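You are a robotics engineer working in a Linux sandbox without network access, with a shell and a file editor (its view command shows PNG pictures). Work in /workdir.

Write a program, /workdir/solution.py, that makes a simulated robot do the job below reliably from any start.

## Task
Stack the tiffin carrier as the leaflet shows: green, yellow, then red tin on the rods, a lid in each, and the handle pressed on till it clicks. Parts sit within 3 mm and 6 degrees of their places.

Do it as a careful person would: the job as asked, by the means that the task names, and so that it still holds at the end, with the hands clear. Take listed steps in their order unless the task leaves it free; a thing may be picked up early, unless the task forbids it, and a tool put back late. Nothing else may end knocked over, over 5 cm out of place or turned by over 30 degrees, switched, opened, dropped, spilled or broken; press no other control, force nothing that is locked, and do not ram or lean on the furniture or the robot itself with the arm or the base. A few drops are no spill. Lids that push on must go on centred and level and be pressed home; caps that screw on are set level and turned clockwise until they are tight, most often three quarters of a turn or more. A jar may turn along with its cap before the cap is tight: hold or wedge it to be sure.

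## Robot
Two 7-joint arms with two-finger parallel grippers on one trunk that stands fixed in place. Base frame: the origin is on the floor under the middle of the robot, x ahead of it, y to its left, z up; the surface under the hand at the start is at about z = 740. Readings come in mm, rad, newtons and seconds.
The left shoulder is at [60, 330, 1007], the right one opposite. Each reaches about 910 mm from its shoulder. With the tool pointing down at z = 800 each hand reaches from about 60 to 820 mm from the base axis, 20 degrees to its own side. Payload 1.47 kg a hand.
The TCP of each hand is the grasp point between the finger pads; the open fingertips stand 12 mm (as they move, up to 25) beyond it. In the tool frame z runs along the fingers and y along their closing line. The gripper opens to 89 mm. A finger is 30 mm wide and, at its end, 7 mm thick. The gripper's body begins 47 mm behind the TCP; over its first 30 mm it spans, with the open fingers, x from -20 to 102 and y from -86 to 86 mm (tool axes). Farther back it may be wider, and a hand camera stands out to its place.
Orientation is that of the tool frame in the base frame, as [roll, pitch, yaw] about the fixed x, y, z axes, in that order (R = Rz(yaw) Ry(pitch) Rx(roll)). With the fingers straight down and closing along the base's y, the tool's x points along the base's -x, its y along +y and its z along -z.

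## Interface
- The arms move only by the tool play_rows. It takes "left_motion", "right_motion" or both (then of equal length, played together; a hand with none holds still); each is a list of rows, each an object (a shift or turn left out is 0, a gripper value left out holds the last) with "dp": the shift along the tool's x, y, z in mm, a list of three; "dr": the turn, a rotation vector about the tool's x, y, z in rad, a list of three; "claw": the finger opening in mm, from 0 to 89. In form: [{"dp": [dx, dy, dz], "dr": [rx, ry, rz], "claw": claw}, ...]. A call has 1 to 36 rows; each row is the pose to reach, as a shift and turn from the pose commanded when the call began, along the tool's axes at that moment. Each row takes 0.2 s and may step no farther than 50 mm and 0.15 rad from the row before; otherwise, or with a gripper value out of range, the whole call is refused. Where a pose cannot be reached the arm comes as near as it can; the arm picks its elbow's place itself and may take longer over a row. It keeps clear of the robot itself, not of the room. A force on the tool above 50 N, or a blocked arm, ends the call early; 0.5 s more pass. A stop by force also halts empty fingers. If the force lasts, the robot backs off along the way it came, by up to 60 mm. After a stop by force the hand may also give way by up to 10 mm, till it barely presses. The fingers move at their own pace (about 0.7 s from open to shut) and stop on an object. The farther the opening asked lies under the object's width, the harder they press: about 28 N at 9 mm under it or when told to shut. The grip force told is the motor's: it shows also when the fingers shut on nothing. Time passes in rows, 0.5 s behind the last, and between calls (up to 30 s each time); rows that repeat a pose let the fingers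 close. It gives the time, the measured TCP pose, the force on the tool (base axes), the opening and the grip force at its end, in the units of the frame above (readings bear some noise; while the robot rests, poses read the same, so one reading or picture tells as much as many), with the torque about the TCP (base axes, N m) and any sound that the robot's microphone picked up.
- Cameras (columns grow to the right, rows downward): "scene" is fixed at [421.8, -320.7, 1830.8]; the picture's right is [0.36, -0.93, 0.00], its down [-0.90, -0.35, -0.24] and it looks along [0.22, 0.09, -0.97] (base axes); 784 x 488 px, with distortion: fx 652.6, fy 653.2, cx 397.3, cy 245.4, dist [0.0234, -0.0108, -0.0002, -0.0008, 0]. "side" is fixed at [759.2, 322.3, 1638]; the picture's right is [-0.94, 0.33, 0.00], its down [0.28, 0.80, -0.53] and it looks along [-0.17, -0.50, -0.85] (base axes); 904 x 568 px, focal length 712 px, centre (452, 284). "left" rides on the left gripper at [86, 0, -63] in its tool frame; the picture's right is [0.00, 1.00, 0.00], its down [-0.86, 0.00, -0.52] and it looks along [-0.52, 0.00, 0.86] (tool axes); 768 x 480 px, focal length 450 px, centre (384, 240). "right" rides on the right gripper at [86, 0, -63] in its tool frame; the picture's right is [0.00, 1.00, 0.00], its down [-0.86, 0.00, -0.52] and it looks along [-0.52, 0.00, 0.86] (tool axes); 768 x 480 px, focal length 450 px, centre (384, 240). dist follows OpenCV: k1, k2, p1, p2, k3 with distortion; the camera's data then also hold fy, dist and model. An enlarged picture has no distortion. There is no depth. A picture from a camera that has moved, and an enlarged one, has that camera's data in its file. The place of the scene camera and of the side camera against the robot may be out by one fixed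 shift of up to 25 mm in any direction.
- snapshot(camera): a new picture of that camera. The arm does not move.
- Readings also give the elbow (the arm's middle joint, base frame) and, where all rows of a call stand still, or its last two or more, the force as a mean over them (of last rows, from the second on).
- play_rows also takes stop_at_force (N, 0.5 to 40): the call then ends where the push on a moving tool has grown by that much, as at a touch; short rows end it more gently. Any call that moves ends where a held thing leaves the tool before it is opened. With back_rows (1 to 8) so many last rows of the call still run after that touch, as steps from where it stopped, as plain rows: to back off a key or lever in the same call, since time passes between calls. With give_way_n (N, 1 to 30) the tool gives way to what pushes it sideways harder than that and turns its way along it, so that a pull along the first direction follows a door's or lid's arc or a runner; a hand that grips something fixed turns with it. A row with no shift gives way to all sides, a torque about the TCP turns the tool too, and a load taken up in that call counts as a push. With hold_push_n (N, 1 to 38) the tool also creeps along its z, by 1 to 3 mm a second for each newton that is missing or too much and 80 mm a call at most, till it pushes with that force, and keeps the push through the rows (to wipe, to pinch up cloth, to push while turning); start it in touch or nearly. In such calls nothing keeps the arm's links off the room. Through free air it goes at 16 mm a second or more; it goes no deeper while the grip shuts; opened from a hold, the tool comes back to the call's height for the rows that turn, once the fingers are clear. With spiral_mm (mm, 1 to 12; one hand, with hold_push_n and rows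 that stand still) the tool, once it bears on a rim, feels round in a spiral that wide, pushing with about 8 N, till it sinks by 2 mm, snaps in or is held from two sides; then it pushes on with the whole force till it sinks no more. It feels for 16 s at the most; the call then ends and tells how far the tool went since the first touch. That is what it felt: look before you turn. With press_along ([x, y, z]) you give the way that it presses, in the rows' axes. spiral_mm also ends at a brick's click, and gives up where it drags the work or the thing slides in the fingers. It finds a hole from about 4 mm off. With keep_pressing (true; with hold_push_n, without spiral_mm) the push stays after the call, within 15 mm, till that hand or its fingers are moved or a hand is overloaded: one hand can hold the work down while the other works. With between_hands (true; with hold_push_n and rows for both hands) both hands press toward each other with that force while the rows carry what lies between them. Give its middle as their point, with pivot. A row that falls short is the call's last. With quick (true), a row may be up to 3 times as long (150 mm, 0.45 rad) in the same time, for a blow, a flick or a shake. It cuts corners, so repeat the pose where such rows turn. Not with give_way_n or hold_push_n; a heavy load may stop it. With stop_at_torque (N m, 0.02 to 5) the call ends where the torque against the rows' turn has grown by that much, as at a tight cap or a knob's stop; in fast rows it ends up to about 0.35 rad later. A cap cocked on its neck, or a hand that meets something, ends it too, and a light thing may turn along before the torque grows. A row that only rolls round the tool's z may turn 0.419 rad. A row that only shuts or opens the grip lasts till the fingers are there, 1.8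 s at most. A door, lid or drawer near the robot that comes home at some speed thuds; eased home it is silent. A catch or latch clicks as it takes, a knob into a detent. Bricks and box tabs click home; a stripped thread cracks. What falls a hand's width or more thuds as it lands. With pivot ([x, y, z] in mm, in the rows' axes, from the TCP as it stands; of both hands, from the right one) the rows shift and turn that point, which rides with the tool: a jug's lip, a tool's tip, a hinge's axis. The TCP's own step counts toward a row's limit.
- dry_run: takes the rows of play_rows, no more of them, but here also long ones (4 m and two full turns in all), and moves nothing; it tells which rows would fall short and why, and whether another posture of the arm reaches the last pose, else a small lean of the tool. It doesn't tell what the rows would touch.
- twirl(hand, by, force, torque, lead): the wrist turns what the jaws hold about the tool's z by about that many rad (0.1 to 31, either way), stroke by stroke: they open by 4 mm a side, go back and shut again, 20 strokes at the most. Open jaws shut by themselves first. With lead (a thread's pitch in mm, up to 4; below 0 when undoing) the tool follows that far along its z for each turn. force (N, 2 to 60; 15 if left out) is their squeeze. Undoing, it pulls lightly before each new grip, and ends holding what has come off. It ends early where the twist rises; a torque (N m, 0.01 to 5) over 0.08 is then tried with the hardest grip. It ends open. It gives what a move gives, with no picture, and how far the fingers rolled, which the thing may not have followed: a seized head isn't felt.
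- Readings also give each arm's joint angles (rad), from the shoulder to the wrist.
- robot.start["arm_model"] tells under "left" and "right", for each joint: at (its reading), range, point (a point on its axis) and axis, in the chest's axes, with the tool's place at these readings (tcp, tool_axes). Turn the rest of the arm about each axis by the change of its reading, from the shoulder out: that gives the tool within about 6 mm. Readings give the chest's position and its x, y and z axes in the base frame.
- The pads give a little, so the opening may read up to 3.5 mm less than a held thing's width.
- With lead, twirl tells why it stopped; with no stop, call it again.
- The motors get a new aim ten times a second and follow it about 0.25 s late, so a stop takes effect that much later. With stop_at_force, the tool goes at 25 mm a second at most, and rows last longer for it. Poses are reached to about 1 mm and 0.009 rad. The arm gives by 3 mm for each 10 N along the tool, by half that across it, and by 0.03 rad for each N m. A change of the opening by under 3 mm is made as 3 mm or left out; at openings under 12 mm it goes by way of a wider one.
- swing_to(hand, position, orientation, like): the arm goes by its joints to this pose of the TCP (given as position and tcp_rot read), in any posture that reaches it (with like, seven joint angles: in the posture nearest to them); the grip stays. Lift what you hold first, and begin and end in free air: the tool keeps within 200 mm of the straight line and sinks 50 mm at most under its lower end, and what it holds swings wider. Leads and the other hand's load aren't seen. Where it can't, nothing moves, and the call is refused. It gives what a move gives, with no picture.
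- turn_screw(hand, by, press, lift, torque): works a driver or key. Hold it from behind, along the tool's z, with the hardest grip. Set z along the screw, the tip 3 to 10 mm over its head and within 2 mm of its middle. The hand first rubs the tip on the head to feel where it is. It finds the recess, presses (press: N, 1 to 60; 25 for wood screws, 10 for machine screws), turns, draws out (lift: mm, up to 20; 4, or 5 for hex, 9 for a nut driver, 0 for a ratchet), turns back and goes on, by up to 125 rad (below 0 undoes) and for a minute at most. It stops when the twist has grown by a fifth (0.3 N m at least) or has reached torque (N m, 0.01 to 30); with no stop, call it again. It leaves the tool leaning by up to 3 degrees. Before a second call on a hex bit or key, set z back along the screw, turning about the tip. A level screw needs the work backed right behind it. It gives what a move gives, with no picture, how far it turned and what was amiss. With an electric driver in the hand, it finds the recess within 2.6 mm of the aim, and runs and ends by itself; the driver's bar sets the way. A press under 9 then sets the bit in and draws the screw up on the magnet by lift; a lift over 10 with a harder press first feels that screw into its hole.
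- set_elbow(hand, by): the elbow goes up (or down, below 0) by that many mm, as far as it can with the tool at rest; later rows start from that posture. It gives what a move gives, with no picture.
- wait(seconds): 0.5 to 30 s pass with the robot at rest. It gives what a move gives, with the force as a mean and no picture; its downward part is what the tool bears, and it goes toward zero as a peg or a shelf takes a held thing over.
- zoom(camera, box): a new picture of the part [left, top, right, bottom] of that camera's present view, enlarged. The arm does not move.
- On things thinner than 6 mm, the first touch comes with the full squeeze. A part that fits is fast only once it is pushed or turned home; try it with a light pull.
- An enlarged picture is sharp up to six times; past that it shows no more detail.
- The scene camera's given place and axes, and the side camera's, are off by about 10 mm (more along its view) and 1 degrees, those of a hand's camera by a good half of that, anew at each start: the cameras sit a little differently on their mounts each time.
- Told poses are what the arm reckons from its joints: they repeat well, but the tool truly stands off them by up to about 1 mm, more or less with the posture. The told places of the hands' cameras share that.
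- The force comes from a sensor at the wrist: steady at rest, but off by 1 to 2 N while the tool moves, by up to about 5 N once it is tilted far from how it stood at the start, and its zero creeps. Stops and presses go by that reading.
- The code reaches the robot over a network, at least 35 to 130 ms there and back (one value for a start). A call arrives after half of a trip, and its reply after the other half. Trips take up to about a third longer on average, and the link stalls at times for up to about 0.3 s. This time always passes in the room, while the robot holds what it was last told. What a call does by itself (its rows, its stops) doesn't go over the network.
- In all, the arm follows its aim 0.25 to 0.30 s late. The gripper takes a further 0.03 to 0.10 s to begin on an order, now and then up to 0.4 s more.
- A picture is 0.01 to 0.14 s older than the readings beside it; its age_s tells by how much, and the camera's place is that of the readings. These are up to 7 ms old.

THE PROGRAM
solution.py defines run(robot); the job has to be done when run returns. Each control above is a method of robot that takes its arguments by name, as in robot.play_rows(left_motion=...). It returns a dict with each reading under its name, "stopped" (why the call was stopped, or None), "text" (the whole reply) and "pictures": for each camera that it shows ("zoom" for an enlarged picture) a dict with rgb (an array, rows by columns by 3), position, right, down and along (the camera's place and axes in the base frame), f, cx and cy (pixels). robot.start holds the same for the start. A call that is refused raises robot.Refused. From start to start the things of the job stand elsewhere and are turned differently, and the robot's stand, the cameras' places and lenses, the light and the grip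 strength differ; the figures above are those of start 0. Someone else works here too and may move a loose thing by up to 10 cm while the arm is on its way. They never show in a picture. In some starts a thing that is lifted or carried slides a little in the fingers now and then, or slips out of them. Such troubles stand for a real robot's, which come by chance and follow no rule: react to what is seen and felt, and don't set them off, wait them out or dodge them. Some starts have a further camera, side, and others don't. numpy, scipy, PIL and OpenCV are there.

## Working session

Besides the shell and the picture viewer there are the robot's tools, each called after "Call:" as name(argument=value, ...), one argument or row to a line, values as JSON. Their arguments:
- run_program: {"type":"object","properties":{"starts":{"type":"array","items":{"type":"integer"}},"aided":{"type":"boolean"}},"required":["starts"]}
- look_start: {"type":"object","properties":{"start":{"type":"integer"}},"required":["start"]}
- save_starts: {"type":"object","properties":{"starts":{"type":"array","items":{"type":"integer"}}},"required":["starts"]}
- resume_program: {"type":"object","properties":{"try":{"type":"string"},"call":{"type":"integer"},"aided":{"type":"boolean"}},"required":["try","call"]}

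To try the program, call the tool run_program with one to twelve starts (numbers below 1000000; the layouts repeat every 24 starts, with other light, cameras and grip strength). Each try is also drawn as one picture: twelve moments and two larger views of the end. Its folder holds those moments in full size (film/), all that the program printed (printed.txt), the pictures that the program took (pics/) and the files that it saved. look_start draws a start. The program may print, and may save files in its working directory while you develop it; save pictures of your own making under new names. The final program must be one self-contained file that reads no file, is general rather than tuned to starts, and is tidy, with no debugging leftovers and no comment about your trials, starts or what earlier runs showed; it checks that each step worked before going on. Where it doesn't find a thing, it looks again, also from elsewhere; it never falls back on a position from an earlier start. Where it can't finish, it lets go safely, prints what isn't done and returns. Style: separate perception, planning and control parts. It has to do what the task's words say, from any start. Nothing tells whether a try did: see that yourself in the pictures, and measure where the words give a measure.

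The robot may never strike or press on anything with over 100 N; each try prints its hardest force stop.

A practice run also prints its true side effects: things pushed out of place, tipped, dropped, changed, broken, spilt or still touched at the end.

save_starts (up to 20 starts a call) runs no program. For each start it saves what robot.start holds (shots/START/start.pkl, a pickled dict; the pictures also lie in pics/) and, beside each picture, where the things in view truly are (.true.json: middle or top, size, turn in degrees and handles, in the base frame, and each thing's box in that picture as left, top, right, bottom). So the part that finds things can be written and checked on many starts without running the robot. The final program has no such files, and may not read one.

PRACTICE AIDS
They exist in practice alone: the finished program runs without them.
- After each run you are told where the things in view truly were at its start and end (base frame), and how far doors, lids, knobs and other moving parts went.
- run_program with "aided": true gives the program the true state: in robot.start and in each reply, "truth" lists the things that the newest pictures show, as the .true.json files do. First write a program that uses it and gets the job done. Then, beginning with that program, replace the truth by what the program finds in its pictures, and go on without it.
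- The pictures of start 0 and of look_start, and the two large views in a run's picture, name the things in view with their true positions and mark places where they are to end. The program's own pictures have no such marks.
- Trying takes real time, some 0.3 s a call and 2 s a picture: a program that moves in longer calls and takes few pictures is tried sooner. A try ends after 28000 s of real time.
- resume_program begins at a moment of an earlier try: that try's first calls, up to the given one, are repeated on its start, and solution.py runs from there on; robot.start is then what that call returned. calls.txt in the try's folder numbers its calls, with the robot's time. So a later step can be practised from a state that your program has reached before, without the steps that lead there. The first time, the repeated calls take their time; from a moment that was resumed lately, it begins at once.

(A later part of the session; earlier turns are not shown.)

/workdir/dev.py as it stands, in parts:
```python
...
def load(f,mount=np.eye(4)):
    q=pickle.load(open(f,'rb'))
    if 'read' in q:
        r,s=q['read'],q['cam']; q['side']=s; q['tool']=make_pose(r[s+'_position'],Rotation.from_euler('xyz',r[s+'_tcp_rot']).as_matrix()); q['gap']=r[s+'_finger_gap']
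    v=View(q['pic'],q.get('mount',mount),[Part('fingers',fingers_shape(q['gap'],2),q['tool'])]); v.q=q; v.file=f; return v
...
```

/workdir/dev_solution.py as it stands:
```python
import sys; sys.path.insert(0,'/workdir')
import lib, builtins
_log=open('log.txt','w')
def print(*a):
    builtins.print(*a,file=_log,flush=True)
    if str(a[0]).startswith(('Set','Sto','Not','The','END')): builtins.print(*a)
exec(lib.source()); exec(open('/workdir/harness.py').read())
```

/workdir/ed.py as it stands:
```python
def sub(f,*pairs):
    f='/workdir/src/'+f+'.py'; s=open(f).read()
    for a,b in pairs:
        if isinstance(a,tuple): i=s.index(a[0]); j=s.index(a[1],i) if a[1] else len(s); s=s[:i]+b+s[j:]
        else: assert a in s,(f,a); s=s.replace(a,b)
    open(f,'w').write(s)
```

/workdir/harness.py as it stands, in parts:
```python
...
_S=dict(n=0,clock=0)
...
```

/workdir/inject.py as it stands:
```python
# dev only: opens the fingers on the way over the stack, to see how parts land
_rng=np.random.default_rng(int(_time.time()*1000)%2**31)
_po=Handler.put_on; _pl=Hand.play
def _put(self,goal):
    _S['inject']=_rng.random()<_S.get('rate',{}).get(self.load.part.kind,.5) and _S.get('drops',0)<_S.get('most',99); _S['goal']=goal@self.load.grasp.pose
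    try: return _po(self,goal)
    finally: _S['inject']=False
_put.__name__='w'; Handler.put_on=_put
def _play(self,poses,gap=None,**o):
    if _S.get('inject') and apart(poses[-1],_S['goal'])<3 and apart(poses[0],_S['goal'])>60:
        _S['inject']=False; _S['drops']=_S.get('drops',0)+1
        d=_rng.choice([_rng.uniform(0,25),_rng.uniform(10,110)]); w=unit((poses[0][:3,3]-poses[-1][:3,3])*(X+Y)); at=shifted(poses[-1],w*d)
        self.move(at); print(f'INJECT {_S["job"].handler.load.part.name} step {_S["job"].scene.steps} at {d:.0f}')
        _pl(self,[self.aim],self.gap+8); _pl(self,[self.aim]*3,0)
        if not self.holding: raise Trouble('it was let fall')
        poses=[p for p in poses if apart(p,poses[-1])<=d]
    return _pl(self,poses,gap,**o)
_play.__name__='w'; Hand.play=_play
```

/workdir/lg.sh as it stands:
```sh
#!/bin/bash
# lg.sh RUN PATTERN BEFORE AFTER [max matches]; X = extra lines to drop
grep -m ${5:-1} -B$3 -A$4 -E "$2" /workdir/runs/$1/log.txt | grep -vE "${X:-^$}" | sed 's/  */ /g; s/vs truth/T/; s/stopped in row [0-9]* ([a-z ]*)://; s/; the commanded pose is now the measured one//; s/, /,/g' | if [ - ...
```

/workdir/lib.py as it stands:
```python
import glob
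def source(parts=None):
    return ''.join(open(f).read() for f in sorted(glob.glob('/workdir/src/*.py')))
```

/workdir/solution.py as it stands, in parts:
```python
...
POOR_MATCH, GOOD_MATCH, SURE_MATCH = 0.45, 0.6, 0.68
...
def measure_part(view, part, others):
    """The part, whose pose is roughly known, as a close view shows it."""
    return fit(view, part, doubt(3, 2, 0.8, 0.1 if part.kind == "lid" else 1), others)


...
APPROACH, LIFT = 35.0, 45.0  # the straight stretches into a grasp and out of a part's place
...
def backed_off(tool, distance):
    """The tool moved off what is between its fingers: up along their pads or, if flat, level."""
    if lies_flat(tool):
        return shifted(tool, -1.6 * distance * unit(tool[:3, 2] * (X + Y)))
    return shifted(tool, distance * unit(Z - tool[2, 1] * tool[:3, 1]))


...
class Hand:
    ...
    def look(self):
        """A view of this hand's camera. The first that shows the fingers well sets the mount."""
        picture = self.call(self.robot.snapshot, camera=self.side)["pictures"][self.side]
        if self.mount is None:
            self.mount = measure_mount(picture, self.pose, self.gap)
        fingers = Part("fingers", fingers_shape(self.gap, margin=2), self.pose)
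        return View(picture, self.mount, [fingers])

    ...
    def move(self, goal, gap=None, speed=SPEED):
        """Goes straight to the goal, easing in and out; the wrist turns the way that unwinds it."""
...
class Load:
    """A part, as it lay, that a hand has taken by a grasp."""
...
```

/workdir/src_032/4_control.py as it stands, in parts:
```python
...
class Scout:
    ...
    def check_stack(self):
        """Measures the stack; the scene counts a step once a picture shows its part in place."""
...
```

Call:
run_program(
  starts=[0,2,16,19],
  aided=true,
)

```text
start 0: the program ran to its end; ended at 1613 s after 664 calls; force stops 0; side effects: tin lid was dropped, not set down; tin yellow was dropped, not set down; picture: runs/038_start0/film.png
truly, at the start (base frame, mm): tiffin frame middle [567.0, -147.0, 827.0], turned 6.0 degrees; green tin middle [442.0, -379.0, 764.0], turned 65.0 degrees; tin lid middle [669.0, 89.0, 748.0], turned -75.0 degrees; yellow tin middle [529.0, 29.0, 764.0], turned 85.0 degrees; tin lid middle [701.0, -405.0, 748.0], turned -1.0 degrees; red tin middle [830.0, -571.0, 764.0], turned 104.0 degrees; tin lid middle [747.0, -100.0, 748.0], turned -110.0 degrees; tiffin handle middle [739.0, -223.0, 750.0], turned -169.0 degrees
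truly, at the end (base frame, mm): tiffin frame middle [567.0, -146.0, 827.0], turned 8.0 degrees; green tin middle [567.0, -146.0, 769.0], turned 8.0 degrees; tin lid middle [569.0, -146.0, 836.0], turned -82.0 degrees; yellow tin middle [569.0, -146.0, 819.0], turned 8.0 degrees; tin lid middle [566.0, -145.0, 786.0], turned 76.0 degrees; red tin middle [568.0, -146.0, 869.0], turned -172.0 degrees; tin lid middle [595.0, 35.0, 748.0], turned 103.0 degrees; tiffin handle middle [739.0, -223.0, 750.0], turned -169.0 degrees
Setback: injected, holding the tin.
Setback: injected, holding the lid.
Setback: the part left the fingers.
Setback: it was let fall.
Setback: no yellow tin is to be found.
Setback: the lid has moved.
Setback: it was let fall.
Setback: no lid is to be found.
Setback: no lid is to be found.
Setback: no lid is to be found.
Setback: no lid is to be found.
Setback: no lid is to be found.
Setback: no lid is to be found.
Setback: no lid is to be found.
Setback: no lid is to be found.
Setback: no lid is to be found.
Setback: no lid is to be found.
Setback: no lid is to be found.
Not done: put on the lid, put on the handle, press the handle till it clicks.
END clock 1613.2 looks 231 cpu 410

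start 2: the program ran to its end; ended at 795 s after 373 calls; force stops 0; side effects: tin green was dropped, not set down; tin yellow was dropped, not set down; picture: runs/038_start2/film.png
truly, at the start (base frame, mm): tiffin frame middle [538.0, -191.0, 827.0], turned 112.0 degrees; green tin middle [547.0, -411.0, 764.0], turned -16.0 degrees; tin lid middle [487.0, 225.0, 748.0], turned 113.0 degrees; yellow tin middle [581.0, 29.0, 764.0], turned 3.0 degrees; tin lid middle [700.0, -244.0, 748.0], turned -90.0 degrees; red tin middle [730.0, -420.0, 764.0], turned -117.0 degrees; tin lid middle [740.0, 109.0, 748.0], turned -70.0 degrees; tiffin handle middle [747.0, -77.0, 750.0], turned -76.0 degrees
truly, at the end (base frame, mm): tiffin frame middle [540.0, -190.0, 827.0], turned 113.0 degrees; green tin middle [540.0, -190.0, 769.0], turned -66.0 degrees; tin lid middle [541.0, -190.0, 836.0], turned -10.0 degrees; yellow tin middle [540.0, -190.0, 819.0], turned -67.0 degrees; tin lid middle [541.0, -190.0, 786.0], turned -117.0 degrees; red tin middle [539.0, -190.0, 869.0], turned 112.0 degrees; tin lid middle [540.0, -190.0, 886.0], turned -72.0 degrees; tiffin handle middle [540.0, -190.0, 920.0], turned -67.0 degrees
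Setback: it was let fall.
Setback: injected, holding the tin.
Setback: injected, holding the lid.
Setback: it was let fall.
Setback: injected, holding the handle.
The carrier is stacked and its handle has clicked.
END clock 795.4 looks 73 cpu 62

start 16: the program ran to its end; ended at 762 s after 390 calls; force stops 0; side effects: tin green was dropped, not set down; picture: runs/038_start16/film.png
truly, at the start (base frame, mm): tiffin frame middle [524.0, -114.0, 827.0], turned -164.0 degrees; green tin middle [467.0, -310.0, 764.0], turned 11.0 degrees; tin lid middle [486.0, 246.0, 748.0], turned 13.0 degrees; yellow tin middle [603.0, 57.0, 764.0], turned -27.0 degrees; tin lid middle [695.0, -301.0, 748.0], turned -179.0 degrees; red tin middle [566.0, -531.0, 764.0], turned -135.0 degrees; tin lid middle [784.0, 196.0, 748.0], turned 128.0 degrees; tiffin handle middle [714.0, -116.0, 764.0], turned -122.0 degrees
truly, at the end (base frame, mm): tiffin frame middle [524.0, -116.0, 827.0], turned -164.0 degrees; green tin middle [524.0, -115.0, 769.0], turned 16.0 degrees; tin lid middle [524.0, -115.0, 836.0], turned 2.0 degrees; yellow tin middle [524.0, -116.0, 819.0], turned 15.0 degrees; tin lid middle [524.0, -115.0, 786.0], turned -130.0 degrees; red tin middle [524.0, -117.0, 869.0], turned -164.0 degrees; tin lid middle [523.0, -117.0, 886.0], turned 134.0 degrees; tiffin handle middle [524.0, -116.0, 920.0], turned -164.0 degrees
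Setback: it was let fall.
Setback: injected, holding the tin.
Setback: it was let fall.
Setback: the lid has moved.
Setback: injected, holding the lid.
Setback: the part left the fingers.
Setback: the part left the fingers.
Setback: the part left the fingers.
Setback: injected, holding the handle.
The carrier is stacked and its handle has clicked.
END clock 761.8 looks 82 cpu 62

start 19: the program ran to its end; ended at 1058 s after 467 calls; force stops 0; side effects: none; picture: runs/038_start19/film.png
truly, at the start (base frame, mm): tiffin frame middle [640.0, -103.0, 827.0], turned 148.0 degrees; green tin middle [564.0, -297.0, 764.0], turned -45.0 degrees; tin lid middle [779.0, 262.0, 748.0], turned 128.0 degrees; yellow tin middle [380.0, 70.0, 764.0], turned 128.0 degrees; tin lid middle [757.0, -322.0, 748.0], turned 152.0 degrees; red tin middle [688.0, -530.0, 764.0], turned -76.0 degrees; tin lid middle [712.0, 71.0, 748.0], turned 57.0 degrees; tiffin handle middle [800.0, -110.0, 764.0], turned -92.0 degrees
truly, at the end (base frame, mm): tiffin frame middle [641.0, -106.0, 827.0], turned 146.0 degrees; green tin middle [641.0, -106.0, 769.0], turned -34.0 degrees; tin lid middle [643.0, -107.0, 886.0], turned 75.0 degrees; yellow tin middle [642.0, -106.0, 819.0], turned -33.0 degrees; tin lid middle [641.0, -105.0, 786.0], turned 56.0 degrees; red tin middle [642.0, -106.0, 869.0], turned -34.0 degrees; tin lid middle [643.0, -106.0, 836.0], turned -32.0 degrees; tiffin handle middle [638.0, -125.0, 919.0], turned -35.0 degrees
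Setback: injected, holding the tin.
Setback: the part left the fingers.
Setback: injected, holding the lid.
Setback: it was let fall.
Setback: the part left the fingers.
Setback: the right hand didn't arrive: stopped in row 1 (right hand): the held thing left the tool; the commanded pose is now the measured one.
Setback: the part left the fingers.
Setback: the part left the fingers.
Setback: the part left the fingers.
Setback: it was let fall.
Setback: the frame isn't to be seen.
Setback: the frame isn't to be seen.
Setback: the frame isn't to be seen.
Setback: the frame isn't to be seen.
Setback: the frame isn't to be seen.
Setback: the frame isn't to be seen.
Setback: the frame isn't to be seen.
Setback: the frame isn't to be seen.
Setback: the frame isn't to be seen.
Setback: the frame isn't to be seen.
Setback: the frame isn't to be seen.
Setback: the frame isn't to be seen.
Not done: put on the handle, press the handle till it clicks.
END clock 1057.6 looks 117 cpu 202
```

```bash
cd /workdir && cp good_032.py solution.py
```

```text
(no output)
```

```bash
cd /workdir && python - <<'EOF'
import glob,pickle,cv2,numpy as np
ims=[]
for d,pat,n in (('038_start0','*check_stack.pkl','lid'),('038_start19','*check_stack.pkl','handle')):
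    f=sorted(glob.glob(f'runs/{d}/{pat}'))[-1 if n=='lid' else -3]; r=pickle.load(open(f,'rb'))
    print(f,[(t['centre'],t['tilt']) for t in r['truth'] if n in t['name']]); ims.append(cv2.resize(r['pic']['rgb'],None,fx=.7,fy=.7,interpolation=cv2.INTER_AREA))
cv2.imwrite('v38.png',np.hstack(ims)[:,:,::-1])
EOF
W=130 X="travel" ./lg.sh 038_start19 "INJECT handle" 0 14; grep -c "find_askew\|best_new\|listcomp" runs/038_start19/log.txt; cat dev.py | head -20
```

```text
runs/038_start0/231_check_stack.pkl [([569.0, -146.0, 836.0], 0), ([566.0, -145.0, 786.0], 0), ([595.0, 35.0, 748.0], 180)]
runs/038_start19/115_check_stack.pkl [([638.0, -125.0, 919.0], 0)]
INJECT handle step 6 at 16
 779.4 r put_on.lift_over_rods.move [635.3,-121.6,982.4] F [0.2,-0.2,0.1] gap 23.7 
 781.1 r put_on.lift_over_rods.move [635.3,-121.6,982.4] F [0.4,-0.2,0.2] gap 0.0 
Setback: it was let fall.
LOOK 082_check_stack 
 FIT measure_stack frame 0.51 moved [ 1.1 -0.1 -0.1 0.3 -0.2 -0.4] T [ 0.7 0.9 -0.1] yaw 0.2 tilt 0.4/0
 FIT measure_stack frame 0.51 moved [ 1.1 -0.1 -0.1 0.3 -0.2 -0.4] T [ 0.7 0.9 -0.1] yaw 0.2 tilt 0.4/0
 FIT measure_stack frame 0.54 moved [ 0.5 0.2 -0. 0.7 0.5 -0.4] T [ 1.2 0.6 -0. ] yaw 0.2 tilt 0.9/0
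 FIT stack_guesses frame 0.37 moved [-0.7 -0.8 -1. -0.2 0.1 -1.3] T [ 2.9 -0.2 -2.1] yaw 17.0 tilt 0.2/0
 FIT stack_guesses frame 0.38 moved [-2.3 0.1 0.1 0.1 1. 2.6] T [ 1.3 1. -0.5] yaw 75.1 tilt 1.0/0
 FIT stack_guesses frame 0.36 moved [-1.9 0.2 0.5 0. 0.6 -0.4] T [ 1.1 1.1 -0.1] yaw -70.5 tilt 0.6/0
 FIT stack_guesses frame 0.37 moved [-1.1 0.4 0.2 0.1 0.4 1.3] T [0.8 1.1 0.2] yaw -39.5 tilt 0.4/0
 FIT stack_guesses frame 0.42 moved [-1. 0.6 0.6 0.2 0.2 0.2] T [0.6 1. 0.6] yaw -20.7 tilt 0.3/0
 FIT stack_guesses frame 0.51 moved [-0.1 0.7 -0.2 0.3 -0.3 -0.1] T [ 0.8 0.9 -0.2] yaw 0.2 tilt 0.4/0
193
import sys,glob,pickle,time,json
sys.path.insert(0,'/workdir')
import lib
exec(lib.source())
np.set_printoptions(precision=2,suppress=True,linewidth=200)
cv2.setNumThreads(1)
def load(f,mount=np.eye(4)):
    q=pickle.load(open(f,'rb'))
    if 'read' in q:
        r,s=q['read'],q['cam']; q['side']=s; q['tool']=make_pose(r[s+'_position'],Rotation.from_euler('xyz',r[s+'_tcp_rot']).as_matrix()); q['gap']=r[s+'_finger_gap']
    v=View(q['pic'],q.get('mount',mount),[Part('fingers',fingers_shape(q['gap'],2),q['tool'])]); v.q=q; v.file=f; return v
KIND={'tin lid':'lid','tiffin frame':'frame','tiffin handle':'handle'}
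MID={'tin':24,'lid':8.3,'frame':87,'handle':24}
def nearest_truth(p,T):
    c=apply(p.pose,[0,0,MID[p.kind]])
    T=[t for t in T if KIND.get(t['name'],'tin')==p.kind]
    if not T: return None,np.full(3,999.),0
    t=min(T,key=lambda t:length(c-t['centre']))
    dy=0 if p.kind=='lid' else (bearing(p.pose[:3,0])/DEGREE-t['yaw']+90)%180-90
    return t,c-t['centre'],dy
```

View /workdir/v38.png

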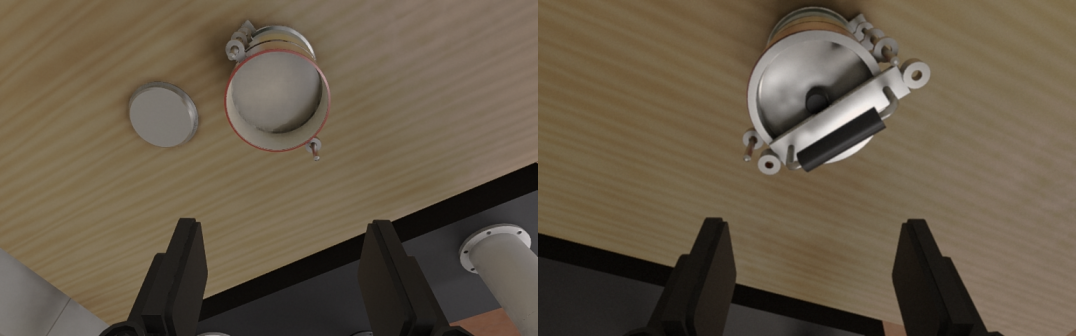

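```bash
cd /workdir && python - <<'EOF'
import glob,pickle,numpy as np
last=None
for f in sorted(glob.glob('runs/038_start19/*.pkl'))[55:84]:
    r=pickle.load(open(f,'rb')); l=[(n,p[:3,3].round().astype(int).tolist()) for n,p in r['loose']]
    if l!=last: print(f[17:-4],r['steps'],l)
    last=l
EOF
grep -nE "SEEN handle|PICK step 6|Setback" runs/038_start19/log.txt | sed 's/  */ /g' | cut -c1-110 | tail -30 | head -19
```

```text
056_line_up 3 [('lid', [467, -37, 740]), ('handle', [801, -109, 739]), ('red tin', [689, -529, 740]), ('lid', [780, 261, 740])]
058_locate 4 [('lid', [467, -37, 740]), ('handle', [801, -109, 739]), ('lid', [780, 261, 740])]
059_pick 4 [('red tin', [689, -530, 740]), ('lid', [467, -37, 740]), ('handle', [801, -109, 739]), ('lid', [780, 261, 740])]
061_locate 4 [('lid', [467, -37, 740]), ('handle', [801, -109, 739]), ('lid', [780, 261, 740])]
063_pick 4 [('red tin', [647, -410, 740]), ('lid', [467, -37, 740]), ('handle', [801, -109, 739]), ('lid', [780, 261, 740])]
067_locate 5 [('red tin', [647, -410, 740]), ('handle', [801, -109, 739]), ('lid', [780, 261, 740])]
068_locate 5 [('red tin', [647, -410, 740]), ('handle', [801, -109, 739])]
069_pick 5 [('lid', [780, 262, 740]), ('red tin', [647, -410, 740]), ('handle', [801, -109, 739])]
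070_check_stack 5 [('lid', [780, 262, 740]), ('red tin', [647, -410, 740]), ('handle', [801, -109, 739]), ('lid', [470, 40, 740])]
071_locate 5 [('lid', [780, 262, 740]), ('red tin', [647, -410, 740]), ('handle', [801, -109, 739])]
072_pick 5 [('lid', [471, 40, 740]), ('lid', [780, 262, 740]), ('red tin', [647, -410, 740]), ('handle', [801, -109, 739])]
074_locate 5 [('lid', [780, 262, 740]), ('red tin', [647, -410, 740]), ('handle', [801, -109, 739])]
076_pick 5 [('lid', [466, -132, 740]), ('lid', [780, 262, 740]), ('red tin', [647, -410, 740]), ('handle', [801, -109, 739])]
080_locate 6 [('lid', [466, -132, 740]), ('lid', [780, 262, 740]), ('red tin', [647, -410, 740])]
081_pick 6 [('handle', [801, -109, 741]), ('lid', [466, -132, 740]), ('lid', [780, 262, 740]), ('red tin', [647, -410, 740])]
14: SEEN handle 0.92 [ 801. -112. 740.] vs truth [ 0.6 -1.9 0.4] yaw -0.5 tilt 0.5/0
21: SEEN handle 0.86 [ 801. -109. 739.] vs truth [ 0.9 0.5 -1.3] yaw -0.4 tilt 0.6/0
50:Setback: injected, holding the tin.
77:Setback: the part left the fingers.
148:Setback: injected, holding the lid.
190:Setback: it was let fall.
515: SEEN handle 0.84 [ 799. -110. 740.] vs truth [-1. 0.5 0.4] yaw -0.4 tilt 1.4/0
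527:Setback: the part left the fingers.
529:Setback: the right hand didn't arrive: stopped in row 1 (right hand): the held thing left the tool; the co
549: SEEN handle 0.85 [ 801. -109. 742.] vs truth [0.3 1.1 2.4] yaw -0.4 tilt 1.4/0
563:Setback: the part left the fingers.
580: SEEN handle 0.85 [ 801. -109. 739.] vs truth [ 0.4 1. -1.4] yaw -0.3 tilt 0.9/0
632:Setback: the part left the fingers.
795:Setback: the part left the fingers.
852: SEEN handle 0.91 [ 801. -109. 741.] vs truth [0.8 1.2 1.3] yaw -0.5 tilt 0.8/0
853:PICK step 6 right handle [ 801. -109. 741.] cost 1.6
871:Setback: it was let fall.
941:Setback: the frame isn't to be seen.
1013:Setback: the frame isn't to be seen.
```

```bash
cd /workdir && cat > e1.py <<'EOF'
from ed import sub
sub('4_control',
('''        part = measure_part(hand.look(), part, [self.scene.stack])
        if part.match < GOOD_MATCH:''','''        seen = measure_part(hand.look(), part, [self.scene.stack])
        if seen.match < GOOD_MATCH:'''),
('''        tool = part.pose @ grasp.pose
        hand.move(backed_off(tool, APPROACH - 8))''','''        tool = seen.pose @ grasp.pose
        hand.move(backed_off(tool, APPROACH - 8))'''),
("Load(hand, part, grasp)","Load(hand, seen, grasp)"))
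EOF
python e1.py; python lint.py; grep -n "forget(\|others(part\|others(old" src/*.py | cut -c1-130; grep -n -B3 -A1 "held thing left" runs/038_start19/log.txt | sed 's/  */ /g; s/ q \[[^]]*\]//' | cut -c1-150 | grep -B4 -A1 "didn't arrive" | head -8
cat > exp3.py <<'EOF'
_S['rate']={'tin':0,'lid':0,'handle':1}; _S['most']=1
class _R:
    random=staticmethod(lambda:0.5); uniform=staticmethod(lambda a,b:0); choice=staticmethod(lambda l:16)
_rng=_R
EOF
(cat dev_solution.py; echo "exec(open('/workdir/inject.py').read()); exec(open('/workdir/exp3.py').read())") > solution.py
```

```text
unused ['run']
undefined []
1706 lines
src/2_perception.py:406:    def forget(self, part):
src/2_perception.py:412:        scene.forget(part)
src/2_perception.py:439:                              and view.shows(old.points, self.others(old)).mean() < 0.9]
src/4_control.py:238:            self.scene.forget(part)
src/4_control.py:286:        self.scene.forget(part)
src/4_control.py:365:        self.scene.forget(held)
525- 443.4 r pick.grip [713.7, 72.2, 773.7] F [0.3, -0.4, 0.0] gap 18.1 
526- 445.2 r lift_over_rods.carry.move [714.4, 71.7, 834.7] F [-0.1, -0.4, 0.0] gap 8.5 
527-Setback: the part left the fingers.
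528: 445.5 r travel.rise.move [714.4, 71.7, 834.6] F [0.0, -0.5, -0.2] gap 0.0 stopped in row 1 (right hand): the held thing left the tool; the comman
529:Setback: the right hand didn't arrive: stopped in row 1 (right hand): the held thing left the tool; the commanded pose is now the measured one.
530- 446.9 r travel.rise.move [714.2, 72.3, 879.1] F [0.2, -0.8, 0.0] gap 0.0 
```

Call:
run_program(
  starts=[19,16],
  aided=true,
)

```text
start 19: the program ran to its end; ended at 553 s after 266 calls; force stops 0; side effects: none; picture: runs/039_start19/film.png
truly, at the start (base frame, mm): tiffin frame middle [640.0, -103.0, 827.0], turned 148.0 degrees; green tin middle [564.0, -297.0, 764.0], turned -45.0 degrees; tin lid middle [779.0, 262.0, 748.0], turned 128.0 degrees; yellow tin middle [380.0, 70.0, 764.0], turned 128.0 degrees; tin lid middle [757.0, -322.0, 748.0], turned 152.0 degrees; red tin middle [688.0, -530.0, 764.0], turned -76.0 degrees; tin lid middle [712.0, 71.0, 748.0], turned 57.0 degrees; tiffin handle middle [800.0, -110.0, 764.0], turned -92.0 degrees
truly, at the end (base frame, mm): tiffin frame middle [641.0, -104.0, 827.0], turned 148.0 degrees; green tin middle [641.0, -104.0, 769.0], turned -32.0 degrees; tin lid middle [643.0, -104.0, 886.0], turned 48.0 degrees; yellow tin middle [642.0, -105.0, 819.0], turned -31.0 degrees; tin lid middle [642.0, -104.0, 786.0], turned 135.0 degrees; red tin middle [642.0, -104.0, 869.0], turned -32.0 degrees; tin lid middle [643.0, -105.0, 836.0], turned 12.0 degrees; tiffin handle middle [641.0, -104.0, 920.0], turned -32.0 degrees
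Setback: the lid has moved.
Setback: it was let fall.
The carrier is stacked and its handle has clicked.
END clock 552.8 looks 53 cpu 45

start 16: the program ran to its end; ended at 559 s after 281 calls; force stops 0; side effects: none; picture: runs/039_start16/film.png
truly, at the start (base frame, mm): tiffin frame middle [524.0, -114.0, 827.0], turned -164.0 degrees; green tin middle [467.0, -310.0, 764.0], turned 11.0 degrees; tin lid middle [486.0, 246.0, 748.0], turned 13.0 degrees; yellow tin middle [603.0, 57.0, 764.0], turned -27.0 degrees; tin lid middle [695.0, -301.0, 748.0], turned -179.0 degrees; red tin middle [566.0, -531.0, 764.0], turned -135.0 degrees; tin lid middle [784.0, 196.0, 748.0], turned 128.0 degrees; tiffin handle middle [714.0, -116.0, 764.0], turned -122.0 degrees
truly, at the end (base frame, mm): tiffin frame middle [526.0, -114.0, 827.0], turned -164.0 degrees; green tin middle [527.0, -114.0, 769.0], turned 16.0 degrees; tin lid middle [528.0, -115.0, 836.0], turned -13.0 degrees; yellow tin middle [527.0, -115.0, 819.0], turned 16.0 degrees; tin lid middle [526.0, -114.0, 786.0], turned -120.0 degrees; red tin middle [527.0, -114.0, 869.0], turned -164.0 degrees; tin lid middle [527.0, -114.0, 886.0], turned 87.0 degrees; tiffin handle middle [526.0, -114.0, 920.0], turned -164.0 degrees
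Setback: the part left the fingers.
Setback: the part left the fingers.
Setback: it was let fall.
The carrier is stacked and its handle has clicked.
END clock 558.6 looks 57 cpu 47
```

```bash
cd /workdir && cp good_032.py solution.py
```

```text
(no output)
```

```bash
cd /workdir && python -c "import lib;open('solution.py','w').write(lib.source())" && python -c "import solution" && cp solution.py cand_040.py && diff good_032.py solution.py | grep -c '^>' ; grep -nE "open\(|truth|pickle|TODO" solution.py | head
```

```text
4
```

Call:
run_program(
  starts=[84,85,86,87,88,89,90,91,92,93,94,95],
)

```text
start 84: the program ran to its end; ended at 494 s after 232 calls; force stops 0; side effects: none; picture: runs/040_start84/film.png
truly, at the start (base frame, mm): tiffin frame middle [581.0, -147.0, 827.0], turned -95.0 degrees; green tin middle [489.0, -322.0, 764.0], turned -10.0 degrees; tin lid middle [638.0, 179.0, 748.0], turned 12.0 degrees; yellow tin middle [473.0, 35.0, 764.0], turned 109.0 degrees; tin lid middle [733.0, -346.0, 748.0], turned -114.0 degrees; red tin middle [550.0, -501.0, 764.0], turned -164.0 degrees; tin lid middle [735.0, 47.0, 748.0], turned -178.0 degrees; tiffin handle middle [726.0, -165.0, 750.0], turned -54.0 degrees
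truly, at the end (base frame, mm): tiffin frame middle [580.0, -145.0, 827.0], turned -94.0 degrees; green tin middle [581.0, -145.0, 769.0], turned 86.0 degrees; tin lid middle [581.0, -144.0, 836.0], turned -36.0 degrees; yellow tin middle [580.0, -144.0, 819.0], turned 87.0 degrees; tin lid middle [581.0, -144.0, 786.0], turned -42.0 degrees; red tin middle [581.0, -145.0, 869.0], turned -93.0 degrees; tin lid middle [581.0, -144.0, 886.0], turned 177.0 degrees; tiffin handle middle [580.0, -145.0, 920.0], turned 86.0 degrees
Setback: the part left the fingers.
Setback: the part left the fingers.
Setback: the right hand didn't arrive: stopped in row 1 (right hand): the held thing left the tool; the commanded pose is now the measured one.
The carrier is stacked and its handle has clicked.

start 85: the program ran to its end; ended at 516 s after 256 calls; force stops 0; side effects: none; picture: runs/040_start85/film.png
truly, at the start (base frame, mm): tiffin frame middle [519.0, -101.0, 827.0], turned 169.0 degrees; green tin middle [511.0, -306.0, 764.0], turned -78.0 degrees; tin lid middle [556.0, 260.0, 748.0], turned 167.0 degrees; yellow tin middle [512.0, 81.0, 764.0], turned 17.0 degrees; tin lid middle [690.0, -271.0, 748.0], turned -87.0 degrees; red tin middle [736.0, -433.0, 764.0], turned -1.0 degrees; tin lid middle [703.0, 81.0, 748.0], turned -126.0 degrees; tiffin handle middle [704.0, -98.0, 750.0], turned -156.0 degrees
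truly, at the end (base frame, mm): tiffin frame middle [520.0, -101.0, 827.0], turned 168.0 degrees; green tin middle [520.0, -101.0, 769.0], turned -12.0 degrees; tin lid middle [522.0, -100.0, 886.0], turned 111.0 degrees; yellow tin middle [521.0, -101.0, 819.0], turned -12.0 degrees; tin lid middle [522.0, -101.0, 786.0], turned -69.0 degrees; red tin middle [521.0, -101.0, 869.0], turned -12.0 degrees; tin lid middle [521.0, -101.0, 836.0], turned -149.0 degrees; tiffin handle middle [520.0, -101.0, 920.0], turned 168.0 degrees
Setback: the part left the fingers.
Setback: the part left the fingers.
Setback: the part left the fingers.
The carrier is stacked and its handle has clicked.

start 86: the program ran to its end; ended at 656 s after 317 calls; force stops 0; side effects: none; picture: runs/040_start86/film.png
truly, at the start (base frame, mm): tiffin frame middle [577.0, -74.0, 827.0], turned -169.0 degrees; green tin middle [559.0, -266.0, 764.0], turned 161.0 degrees; tin lid middle [631.0, 312.0, 748.0], turned 160.0 degrees; yellow tin middle [627.0, 101.0, 764.0], turned -111.0 degrees; tin lid middle [745.0, -296.0, 748.0], turned -172.0 degrees; red tin middle [663.0, -463.0, 764.0], turned -123.0 degrees; tin lid middle [795.0, 79.0, 748.0], turned 48.0 degrees; tiffin handle middle [745.0, -91.0, 750.0], turned 91.0 degrees
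truly, at the end (base frame, mm): tiffin frame middle [578.0, -73.0, 827.0], turned -170.0 degrees; green tin middle [579.0, -74.0, 769.0], turned -170.0 degrees; tin lid middle [578.0, -72.0, 886.0], turned 120.0 degrees; yellow tin middle [578.0, -73.0, 819.0], turned -170.0 degrees; tin lid middle [579.0, -73.0, 786.0], turned -118.0 degrees; red tin middle [578.0, -73.0, 869.0], turned -170.0 degrees; tin lid middle [578.0, -72.0, 836.0], turned 32.0 degrees; tiffin handle middle [578.0, -73.0, 920.0], turned 10.0 degrees
Setback: the part left the fingers.
Setback: the part left the fingers.
Setback: the part left the fingers.
The carrier is stacked and its handle has clicked.

start 87: the program ran to its end; ended at 549 s after 259 calls; force stops 0; side effects: none; picture: runs/040_start87/film.png
truly, at the start (base frame, mm): tiffin frame middle [525.0, -87.0, 827.0], turned 35.0 degrees; green tin middle [502.0, -301.0, 764.0], turned 131.0 degrees; tin lid middle [738.0, 333.0, 748.0], turned -103.0 degrees; yellow tin middle [568.0, 140.0, 764.0], turned 100.0 degrees; tin lid middle [687.0, -267.0, 748.0], turned -178.0 degrees; red tin middle [595.0, -489.0, 764.0], turned 16.0 degrees; tin lid middle [729.0, 127.0, 748.0], turned -70.0 degrees; tiffin handle middle [680.0, -54.0, 750.0], turned -111.0 degrees
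truly, at the end (base frame, mm): tiffin frame middle [527.0, -86.0, 827.0], turned 34.0 degrees; green tin middle [528.0, -86.0, 769.0], turned -146.0 degrees; tin lid middle [527.0, -85.0, 886.0], turned 179.0 degrees; yellow tin middle [526.0, -86.0, 819.0], turned 35.0 degrees; tin lid middle [528.0, -85.0, 786.0], turned -174.0 degrees; red tin middle [526.0, -86.0, 869.0], turned 34.0 degrees; tin lid middle [527.0, -86.0, 836.0], turned -163.0 degrees; tiffin handle middle [527.0, -86.0, 920.0], turned -146.0 degrees
The carrier is stacked and its handle has clicked.

start 88: the program ran to its end; ended at 475 s after 235 calls; force stops 0; side effects: none; picture: runs/040_start88/film.png
truly, at the start (base frame, mm): tiffin frame middle [524.0, -114.0, 827.0], turned -164.0 degrees; green tin middle [467.0, -310.0, 764.0], turned 11.0 degrees; tin lid middle [486.0, 246.0, 748.0], turned 13.0 degrees; yellow tin middle [603.0, 57.0, 764.0], turned -27.0 degrees; tin lid middle [695.0, -301.0, 748.0], turned -179.0 degrees; red tin middle [566.0, -531.0, 764.0], turned -135.0 degrees; tin lid middle [784.0, 196.0, 748.0], turned 128.0 degrees; tiffin handle middle [714.0, -116.0, 764.0], turned -122.0 degrees
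truly, at the end (base frame, mm): tiffin frame middle [525.0, -114.0, 827.0], turned -163.0 degrees; green tin middle [526.0, -113.0, 769.0], turned 17.0 degrees; tin lid middle [526.0, -113.0, 836.0], turned -36.0 degrees; yellow tin middle [526.0, -113.0, 819.0], turned 17.0 degrees; tin lid middle [526.0, -112.0, 786.0], turned -132.0 degrees; red tin middle [525.0, -113.0, 869.0], turned -163.0 degrees; tin lid middle [526.0, -113.0, 886.0], turned 89.0 degrees; tiffin handle middle [525.0, -114.0, 920.0], turned -163.0 degrees
The carrier is stacked and its handle has clicked.

start 89: the program ran to its end; ended at 639 s after 303 calls; force stops 0; side effects: none; picture: runs/040_start89/film.png
truly, at the start (base frame, mm): tiffin frame middle [602.0, -48.0, 827.0], turned 78.0 degrees; green tin middle [406.0, -148.0, 764.0], turned -147.0 degrees; tin lid middle [709.0, 335.0, 748.0], turned 162.0 degrees; yellow tin middle [454.0, 175.0, 764.0], turned 0.0 degrees; tin lid middle [730.0, -253.0, 748.0], turned -127.0 degrees; red tin middle [559.0, -441.0, 764.0], turned -80.0 degrees; tin lid middle [663.0, 174.0, 748.0], turned 139.0 degrees; tiffin handle middle [746.0, -21.0, 750.0], turned 68.0 degrees
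truly, at the end (base frame, mm): tiffin frame middle [603.0, -49.0, 827.0], turned 78.0 degrees; green tin middle [603.0, -48.0, 769.0], turned -101.0 degrees; tin lid middle [603.0, -49.0, 886.0], turned 62.0 degrees; yellow tin middle [602.0, -48.0, 819.0], turned 79.0 degrees; tin lid middle [604.0, -48.0, 786.0], turned -79.0 degrees; red tin middle [603.0, -49.0, 869.0], turned 79.0 degrees; tin lid middle [603.0, -49.0, 836.0], turned 133.0 degrees; tiffin handle middle [603.0, -49.0, 920.0], turned 78.0 degrees
Setback: the part left the fingers.
Setback: the lid has moved.
Setback: the part left the fingers.
Setback: the part left the fingers.
Setback: the part left the fingers.
The carrier is stacked and its handle has clicked.

start 90: the program ran to its end; ended at 523 s after 249 calls; force stops 0; side effects: none; picture: runs/040_start90/film.png
truly, at the start (base frame, mm): tiffin frame middle [534.0, -33.0, 827.0], turned -169.0 degrees; green tin middle [535.0, -234.0, 764.0], turned -42.0 degrees; tin lid middle [706.0, 38.0, 748.0], turned -39.0 degrees; yellow tin middle [422.0, 155.0, 764.0], turned -15.0 degrees; tin lid middle [760.0, -310.0, 748.0], turned 159.0 degrees; red tin middle [677.0, -502.0, 764.0], turned 39.0 degrees; tin lid middle [870.0, 130.0, 748.0], turned 18.0 degrees; tiffin handle middle [725.0, -155.0, 750.0], turned -3.0 degrees
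truly, at the end (base frame, mm): tiffin frame middle [534.0, -33.0, 827.0], turned -169.0 degrees; green tin middle [535.0, -32.0, 769.0], turned 11.0 degrees; tin lid middle [535.0, -32.0, 836.0], turned -43.0 degrees; yellow tin middle [535.0, -33.0, 819.0], turned 11.0 degrees; tin lid middle [536.0, -32.0, 786.0], turned 170.0 degrees; red tin middle [533.0, -33.0, 869.0], turned 12.0 degrees; tin lid middle [533.0, -33.0, 886.0], turned -53.0 degrees; tiffin handle middle [534.0, -33.0, 920.0], turned 11.0 degrees
Setback: the green tin has moved.
The carrier is stacked and its handle has clicked.

start 91: the program ran to its end; ended at 519 s after 243 calls; force stops 0; side effects: none; picture: runs/040_start91/film.png
truly, at the start (base frame, mm): tiffin frame middle [640.0, -103.0, 827.0], turned 148.0 degrees; green tin middle [564.0, -297.0, 764.0], turned -45.0 degrees; tin lid middle [779.0, 262.0, 748.0], turned 128.0 degrees; yellow tin middle [380.0, 70.0, 764.0], turned 128.0 degrees; tin lid middle [757.0, -322.0, 748.0], turned 152.0 degrees; red tin middle [688.0, -530.0, 764.0], turned -76.0 degrees; tin lid middle [712.0, 71.0, 748.0], turned 57.0 degrees; tiffin handle middle [800.0, -110.0, 764.0], turned -92.0 degrees
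truly, at the end (base frame, mm): tiffin frame middle [640.0, -104.0, 827.0], turned 147.0 degrees; green tin middle [640.0, -105.0, 769.0], turned -33.0 degrees; tin lid middle [640.0, -104.0, 886.0], turned 74.0 degrees; yellow tin middle [640.0, -104.0, 819.0], turned -34.0 degrees; tin lid middle [641.0, -104.0, 786.0], turned 119.0 degrees; red tin middle [640.0, -104.0, 869.0], turned -34.0 degrees; tin lid middle [641.0, -104.0, 836.0], turned 9.0 degrees; tiffin handle middle [640.0, -104.0, 920.0], turned 147.0 degrees
Setback: the part left the fingers.
Setback: the part left the fingers.
The carrier is stacked and its handle has clicked.

start 92: the program ran to its end; ended at 751 s after 366 calls; force stops 0; side effects: none; picture: runs/040_start92/film.png
truly, at the start (base frame, mm): tiffin frame middle [529.0, -12.0, 827.0], turned -171.0 degrees; green tin middle [566.0, -222.0, 764.0], turned 150.0 degrees; tin lid middle [614.0, 313.0, 748.0], turned -87.0 degrees; yellow tin middle [560.0, 157.0, 764.0], turned -9.0 degrees; tin lid middle [737.0, -225.0, 748.0], turned -70.0 degrees; red tin middle [616.0, -393.0, 764.0], turned 163.0 degrees; tin lid middle [749.0, 188.0, 748.0], turned -85.0 degrees; tiffin handle middle [740.0, 27.0, 750.0], turned -103.0 degrees
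truly, at the end (base frame, mm): tiffin frame middle [530.0, -12.0, 827.0], turned -172.0 degrees; green tin middle [532.0, -12.0, 769.0], turned -172.0 degrees; tin lid middle [531.0, -11.0, 836.0], turned -143.0 degrees; yellow tin middle [531.0, -11.0, 819.0], turned 8.0 degrees; tin lid middle [532.0, -11.0, 786.0], turned -62.0 degrees; red tin middle [531.0, -12.0, 869.0], turned -173.0 degrees; tin lid middle [531.0, -12.0, 886.0], turned -64.0 degrees; tiffin handle middle [530.0, -12.0, 920.0], turned -172.0 degrees
Setback: the part left the fingers.
Setback: the part left the fingers.
Setback: the part left the fingers.
Setback: the part left the fingers.
Setback: the part left the fingers.
Setback: the part left the fingers.
The carrier is stacked and its handle has clicked.

start 93: the program ran to its end; ended at 595 s after 275 calls; force stops 0; side effects: none; picture: runs/040_start93/film.png
truly, at the start (base frame, mm): tiffin frame middle [574.0, -1.0, 827.0], turned 79.0 degrees; green tin middle [488.0, -229.0, 764.0], turned -6.0 degrees; tin lid middle [694.0, 331.0, 748.0], turned 5.0 degrees; yellow tin middle [525.0, 202.0, 764.0], turned 144.0 degrees; tin lid middle [783.0, -269.0, 748.0], turned 84.0 degrees; red tin middle [616.0, -410.0, 764.0], turned -175.0 degrees; tin lid middle [730.0, 86.0, 748.0], turned 83.0 degrees; tiffin handle middle [742.0, -97.0, 750.0], turned -89.0 degrees
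truly, at the end (base frame, mm): tiffin frame middle [574.0, 0.0, 827.0], turned 80.0 degrees; green tin middle [575.0, 1.0, 769.0], turned 80.0 degrees; tin lid middle [574.0, 1.0, 886.0], turned -57.0 degrees; yellow tin middle [574.0, 1.0, 819.0], turned -100.0 degrees; tin lid middle [575.0, 0.0, 786.0], turned 73.0 degrees; red tin middle [574.0, 0.0, 869.0], turned -99.0 degrees; tin lid middle [575.0, 1.0, 836.0], turned 118.0 degrees; tiffin handle middle [574.0, 0.0, 920.0], turned -100.0 degrees
Setback: the lid has moved.
The carrier is stacked and its handle has clicked.

start 94: the program ran to its end; ended at 684 s after 301 calls; force stops 0; side effects: none; picture: runs/040_start94/film.png
truly, at the start (base frame, mm): tiffin frame middle [516.0, -110.0, 827.0], turned -82.0 degrees; green tin middle [424.0, -304.0, 764.0], turned -161.0 degrees; tin lid middle [722.0, 268.0, 748.0], turned -166.0 degrees; yellow tin middle [529.0, 74.0, 764.0], turned -126.0 degrees; tin lid middle [618.0, -320.0, 748.0], turned -78.0 degrees; red tin middle [672.0, -557.0, 764.0], turned -172.0 degrees; tin lid middle [755.0, 106.0, 748.0], turned -81.0 degrees; tiffin handle middle [716.0, -78.0, 750.0], turned -121.0 degrees
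truly, at the end (base frame, mm): tiffin frame middle [517.0, -109.0, 827.0], turned -82.0 degrees; green tin middle [517.0, -109.0, 769.0], turned 98.0 degrees; tin lid middle [518.0, -109.0, 886.0], turned 150.0 degrees; yellow tin middle [517.0, -109.0, 819.0], turned -82.0 degrees; tin lid middle [518.0, -109.0, 786.0], turned -10.0 degrees; red tin middle [517.0, -109.0, 869.0], turned -81.0 degrees; tin lid middle [517.0, -109.0, 836.0], turned -125.0 degrees; tiffin handle middle [517.0, -109.0, 920.0], turned -82.0 degrees
Setback: the part left the fingers.
Setback: the part left the fingers.
Setback: the part left the fingers.
The carrier is stacked and its handle has clicked.

start 95: the program ran to its end; ended at 607 s after 289 calls; force stops 0; side effects: none; picture: runs/040_start95/film.png
truly, at the start (base frame, mm): tiffin frame middle [644.0, -124.0, 827.0], turned -87.0 degrees; green tin middle [434.0, -291.0, 764.0], turned -59.0 degrees; tin lid middle [781.0, 286.0, 748.0], turned -62.0 degrees; yellow tin middle [521.0, 60.0, 764.0], turned -102.0 degrees; tin lid middle [694.0, -347.0, 748.0], turned -87.0 degrees; red tin middle [623.0, -484.0, 764.0], turned -1.0 degrees; tin lid middle [666.0, 62.0, 748.0], turned -76.0 degrees; tiffin handle middle [817.0, -170.0, 750.0], turned 25.0 degrees
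truly, at the end (base frame, mm): tiffin frame middle [645.0, -122.0, 827.0], turned -85.0 degrees; green tin middle [645.0, -123.0, 769.0], turned 95.0 degrees; tin lid middle [643.0, -121.0, 886.0], turned -73.0 degrees; yellow tin middle [644.0, -122.0, 819.0], turned -86.0 degrees; tin lid middle [646.0, -124.0, 786.0], turned 7.0 degrees; red tin middle [644.0, -122.0, 869.0], turned 95.0 degrees; tin lid middle [645.0, -122.0, 836.0], turned -39.0 degrees; tiffin handle middle [645.0, -122.0, 920.0], turned 95.0 degrees
Setback: the part left the fingers.
Setback: the part left the fingers.
Setback: the lid has moved.
Setback: the part left the fingers.
Setback: the part left the fingers.
The carrier is stacked and its handle has clicked.
```

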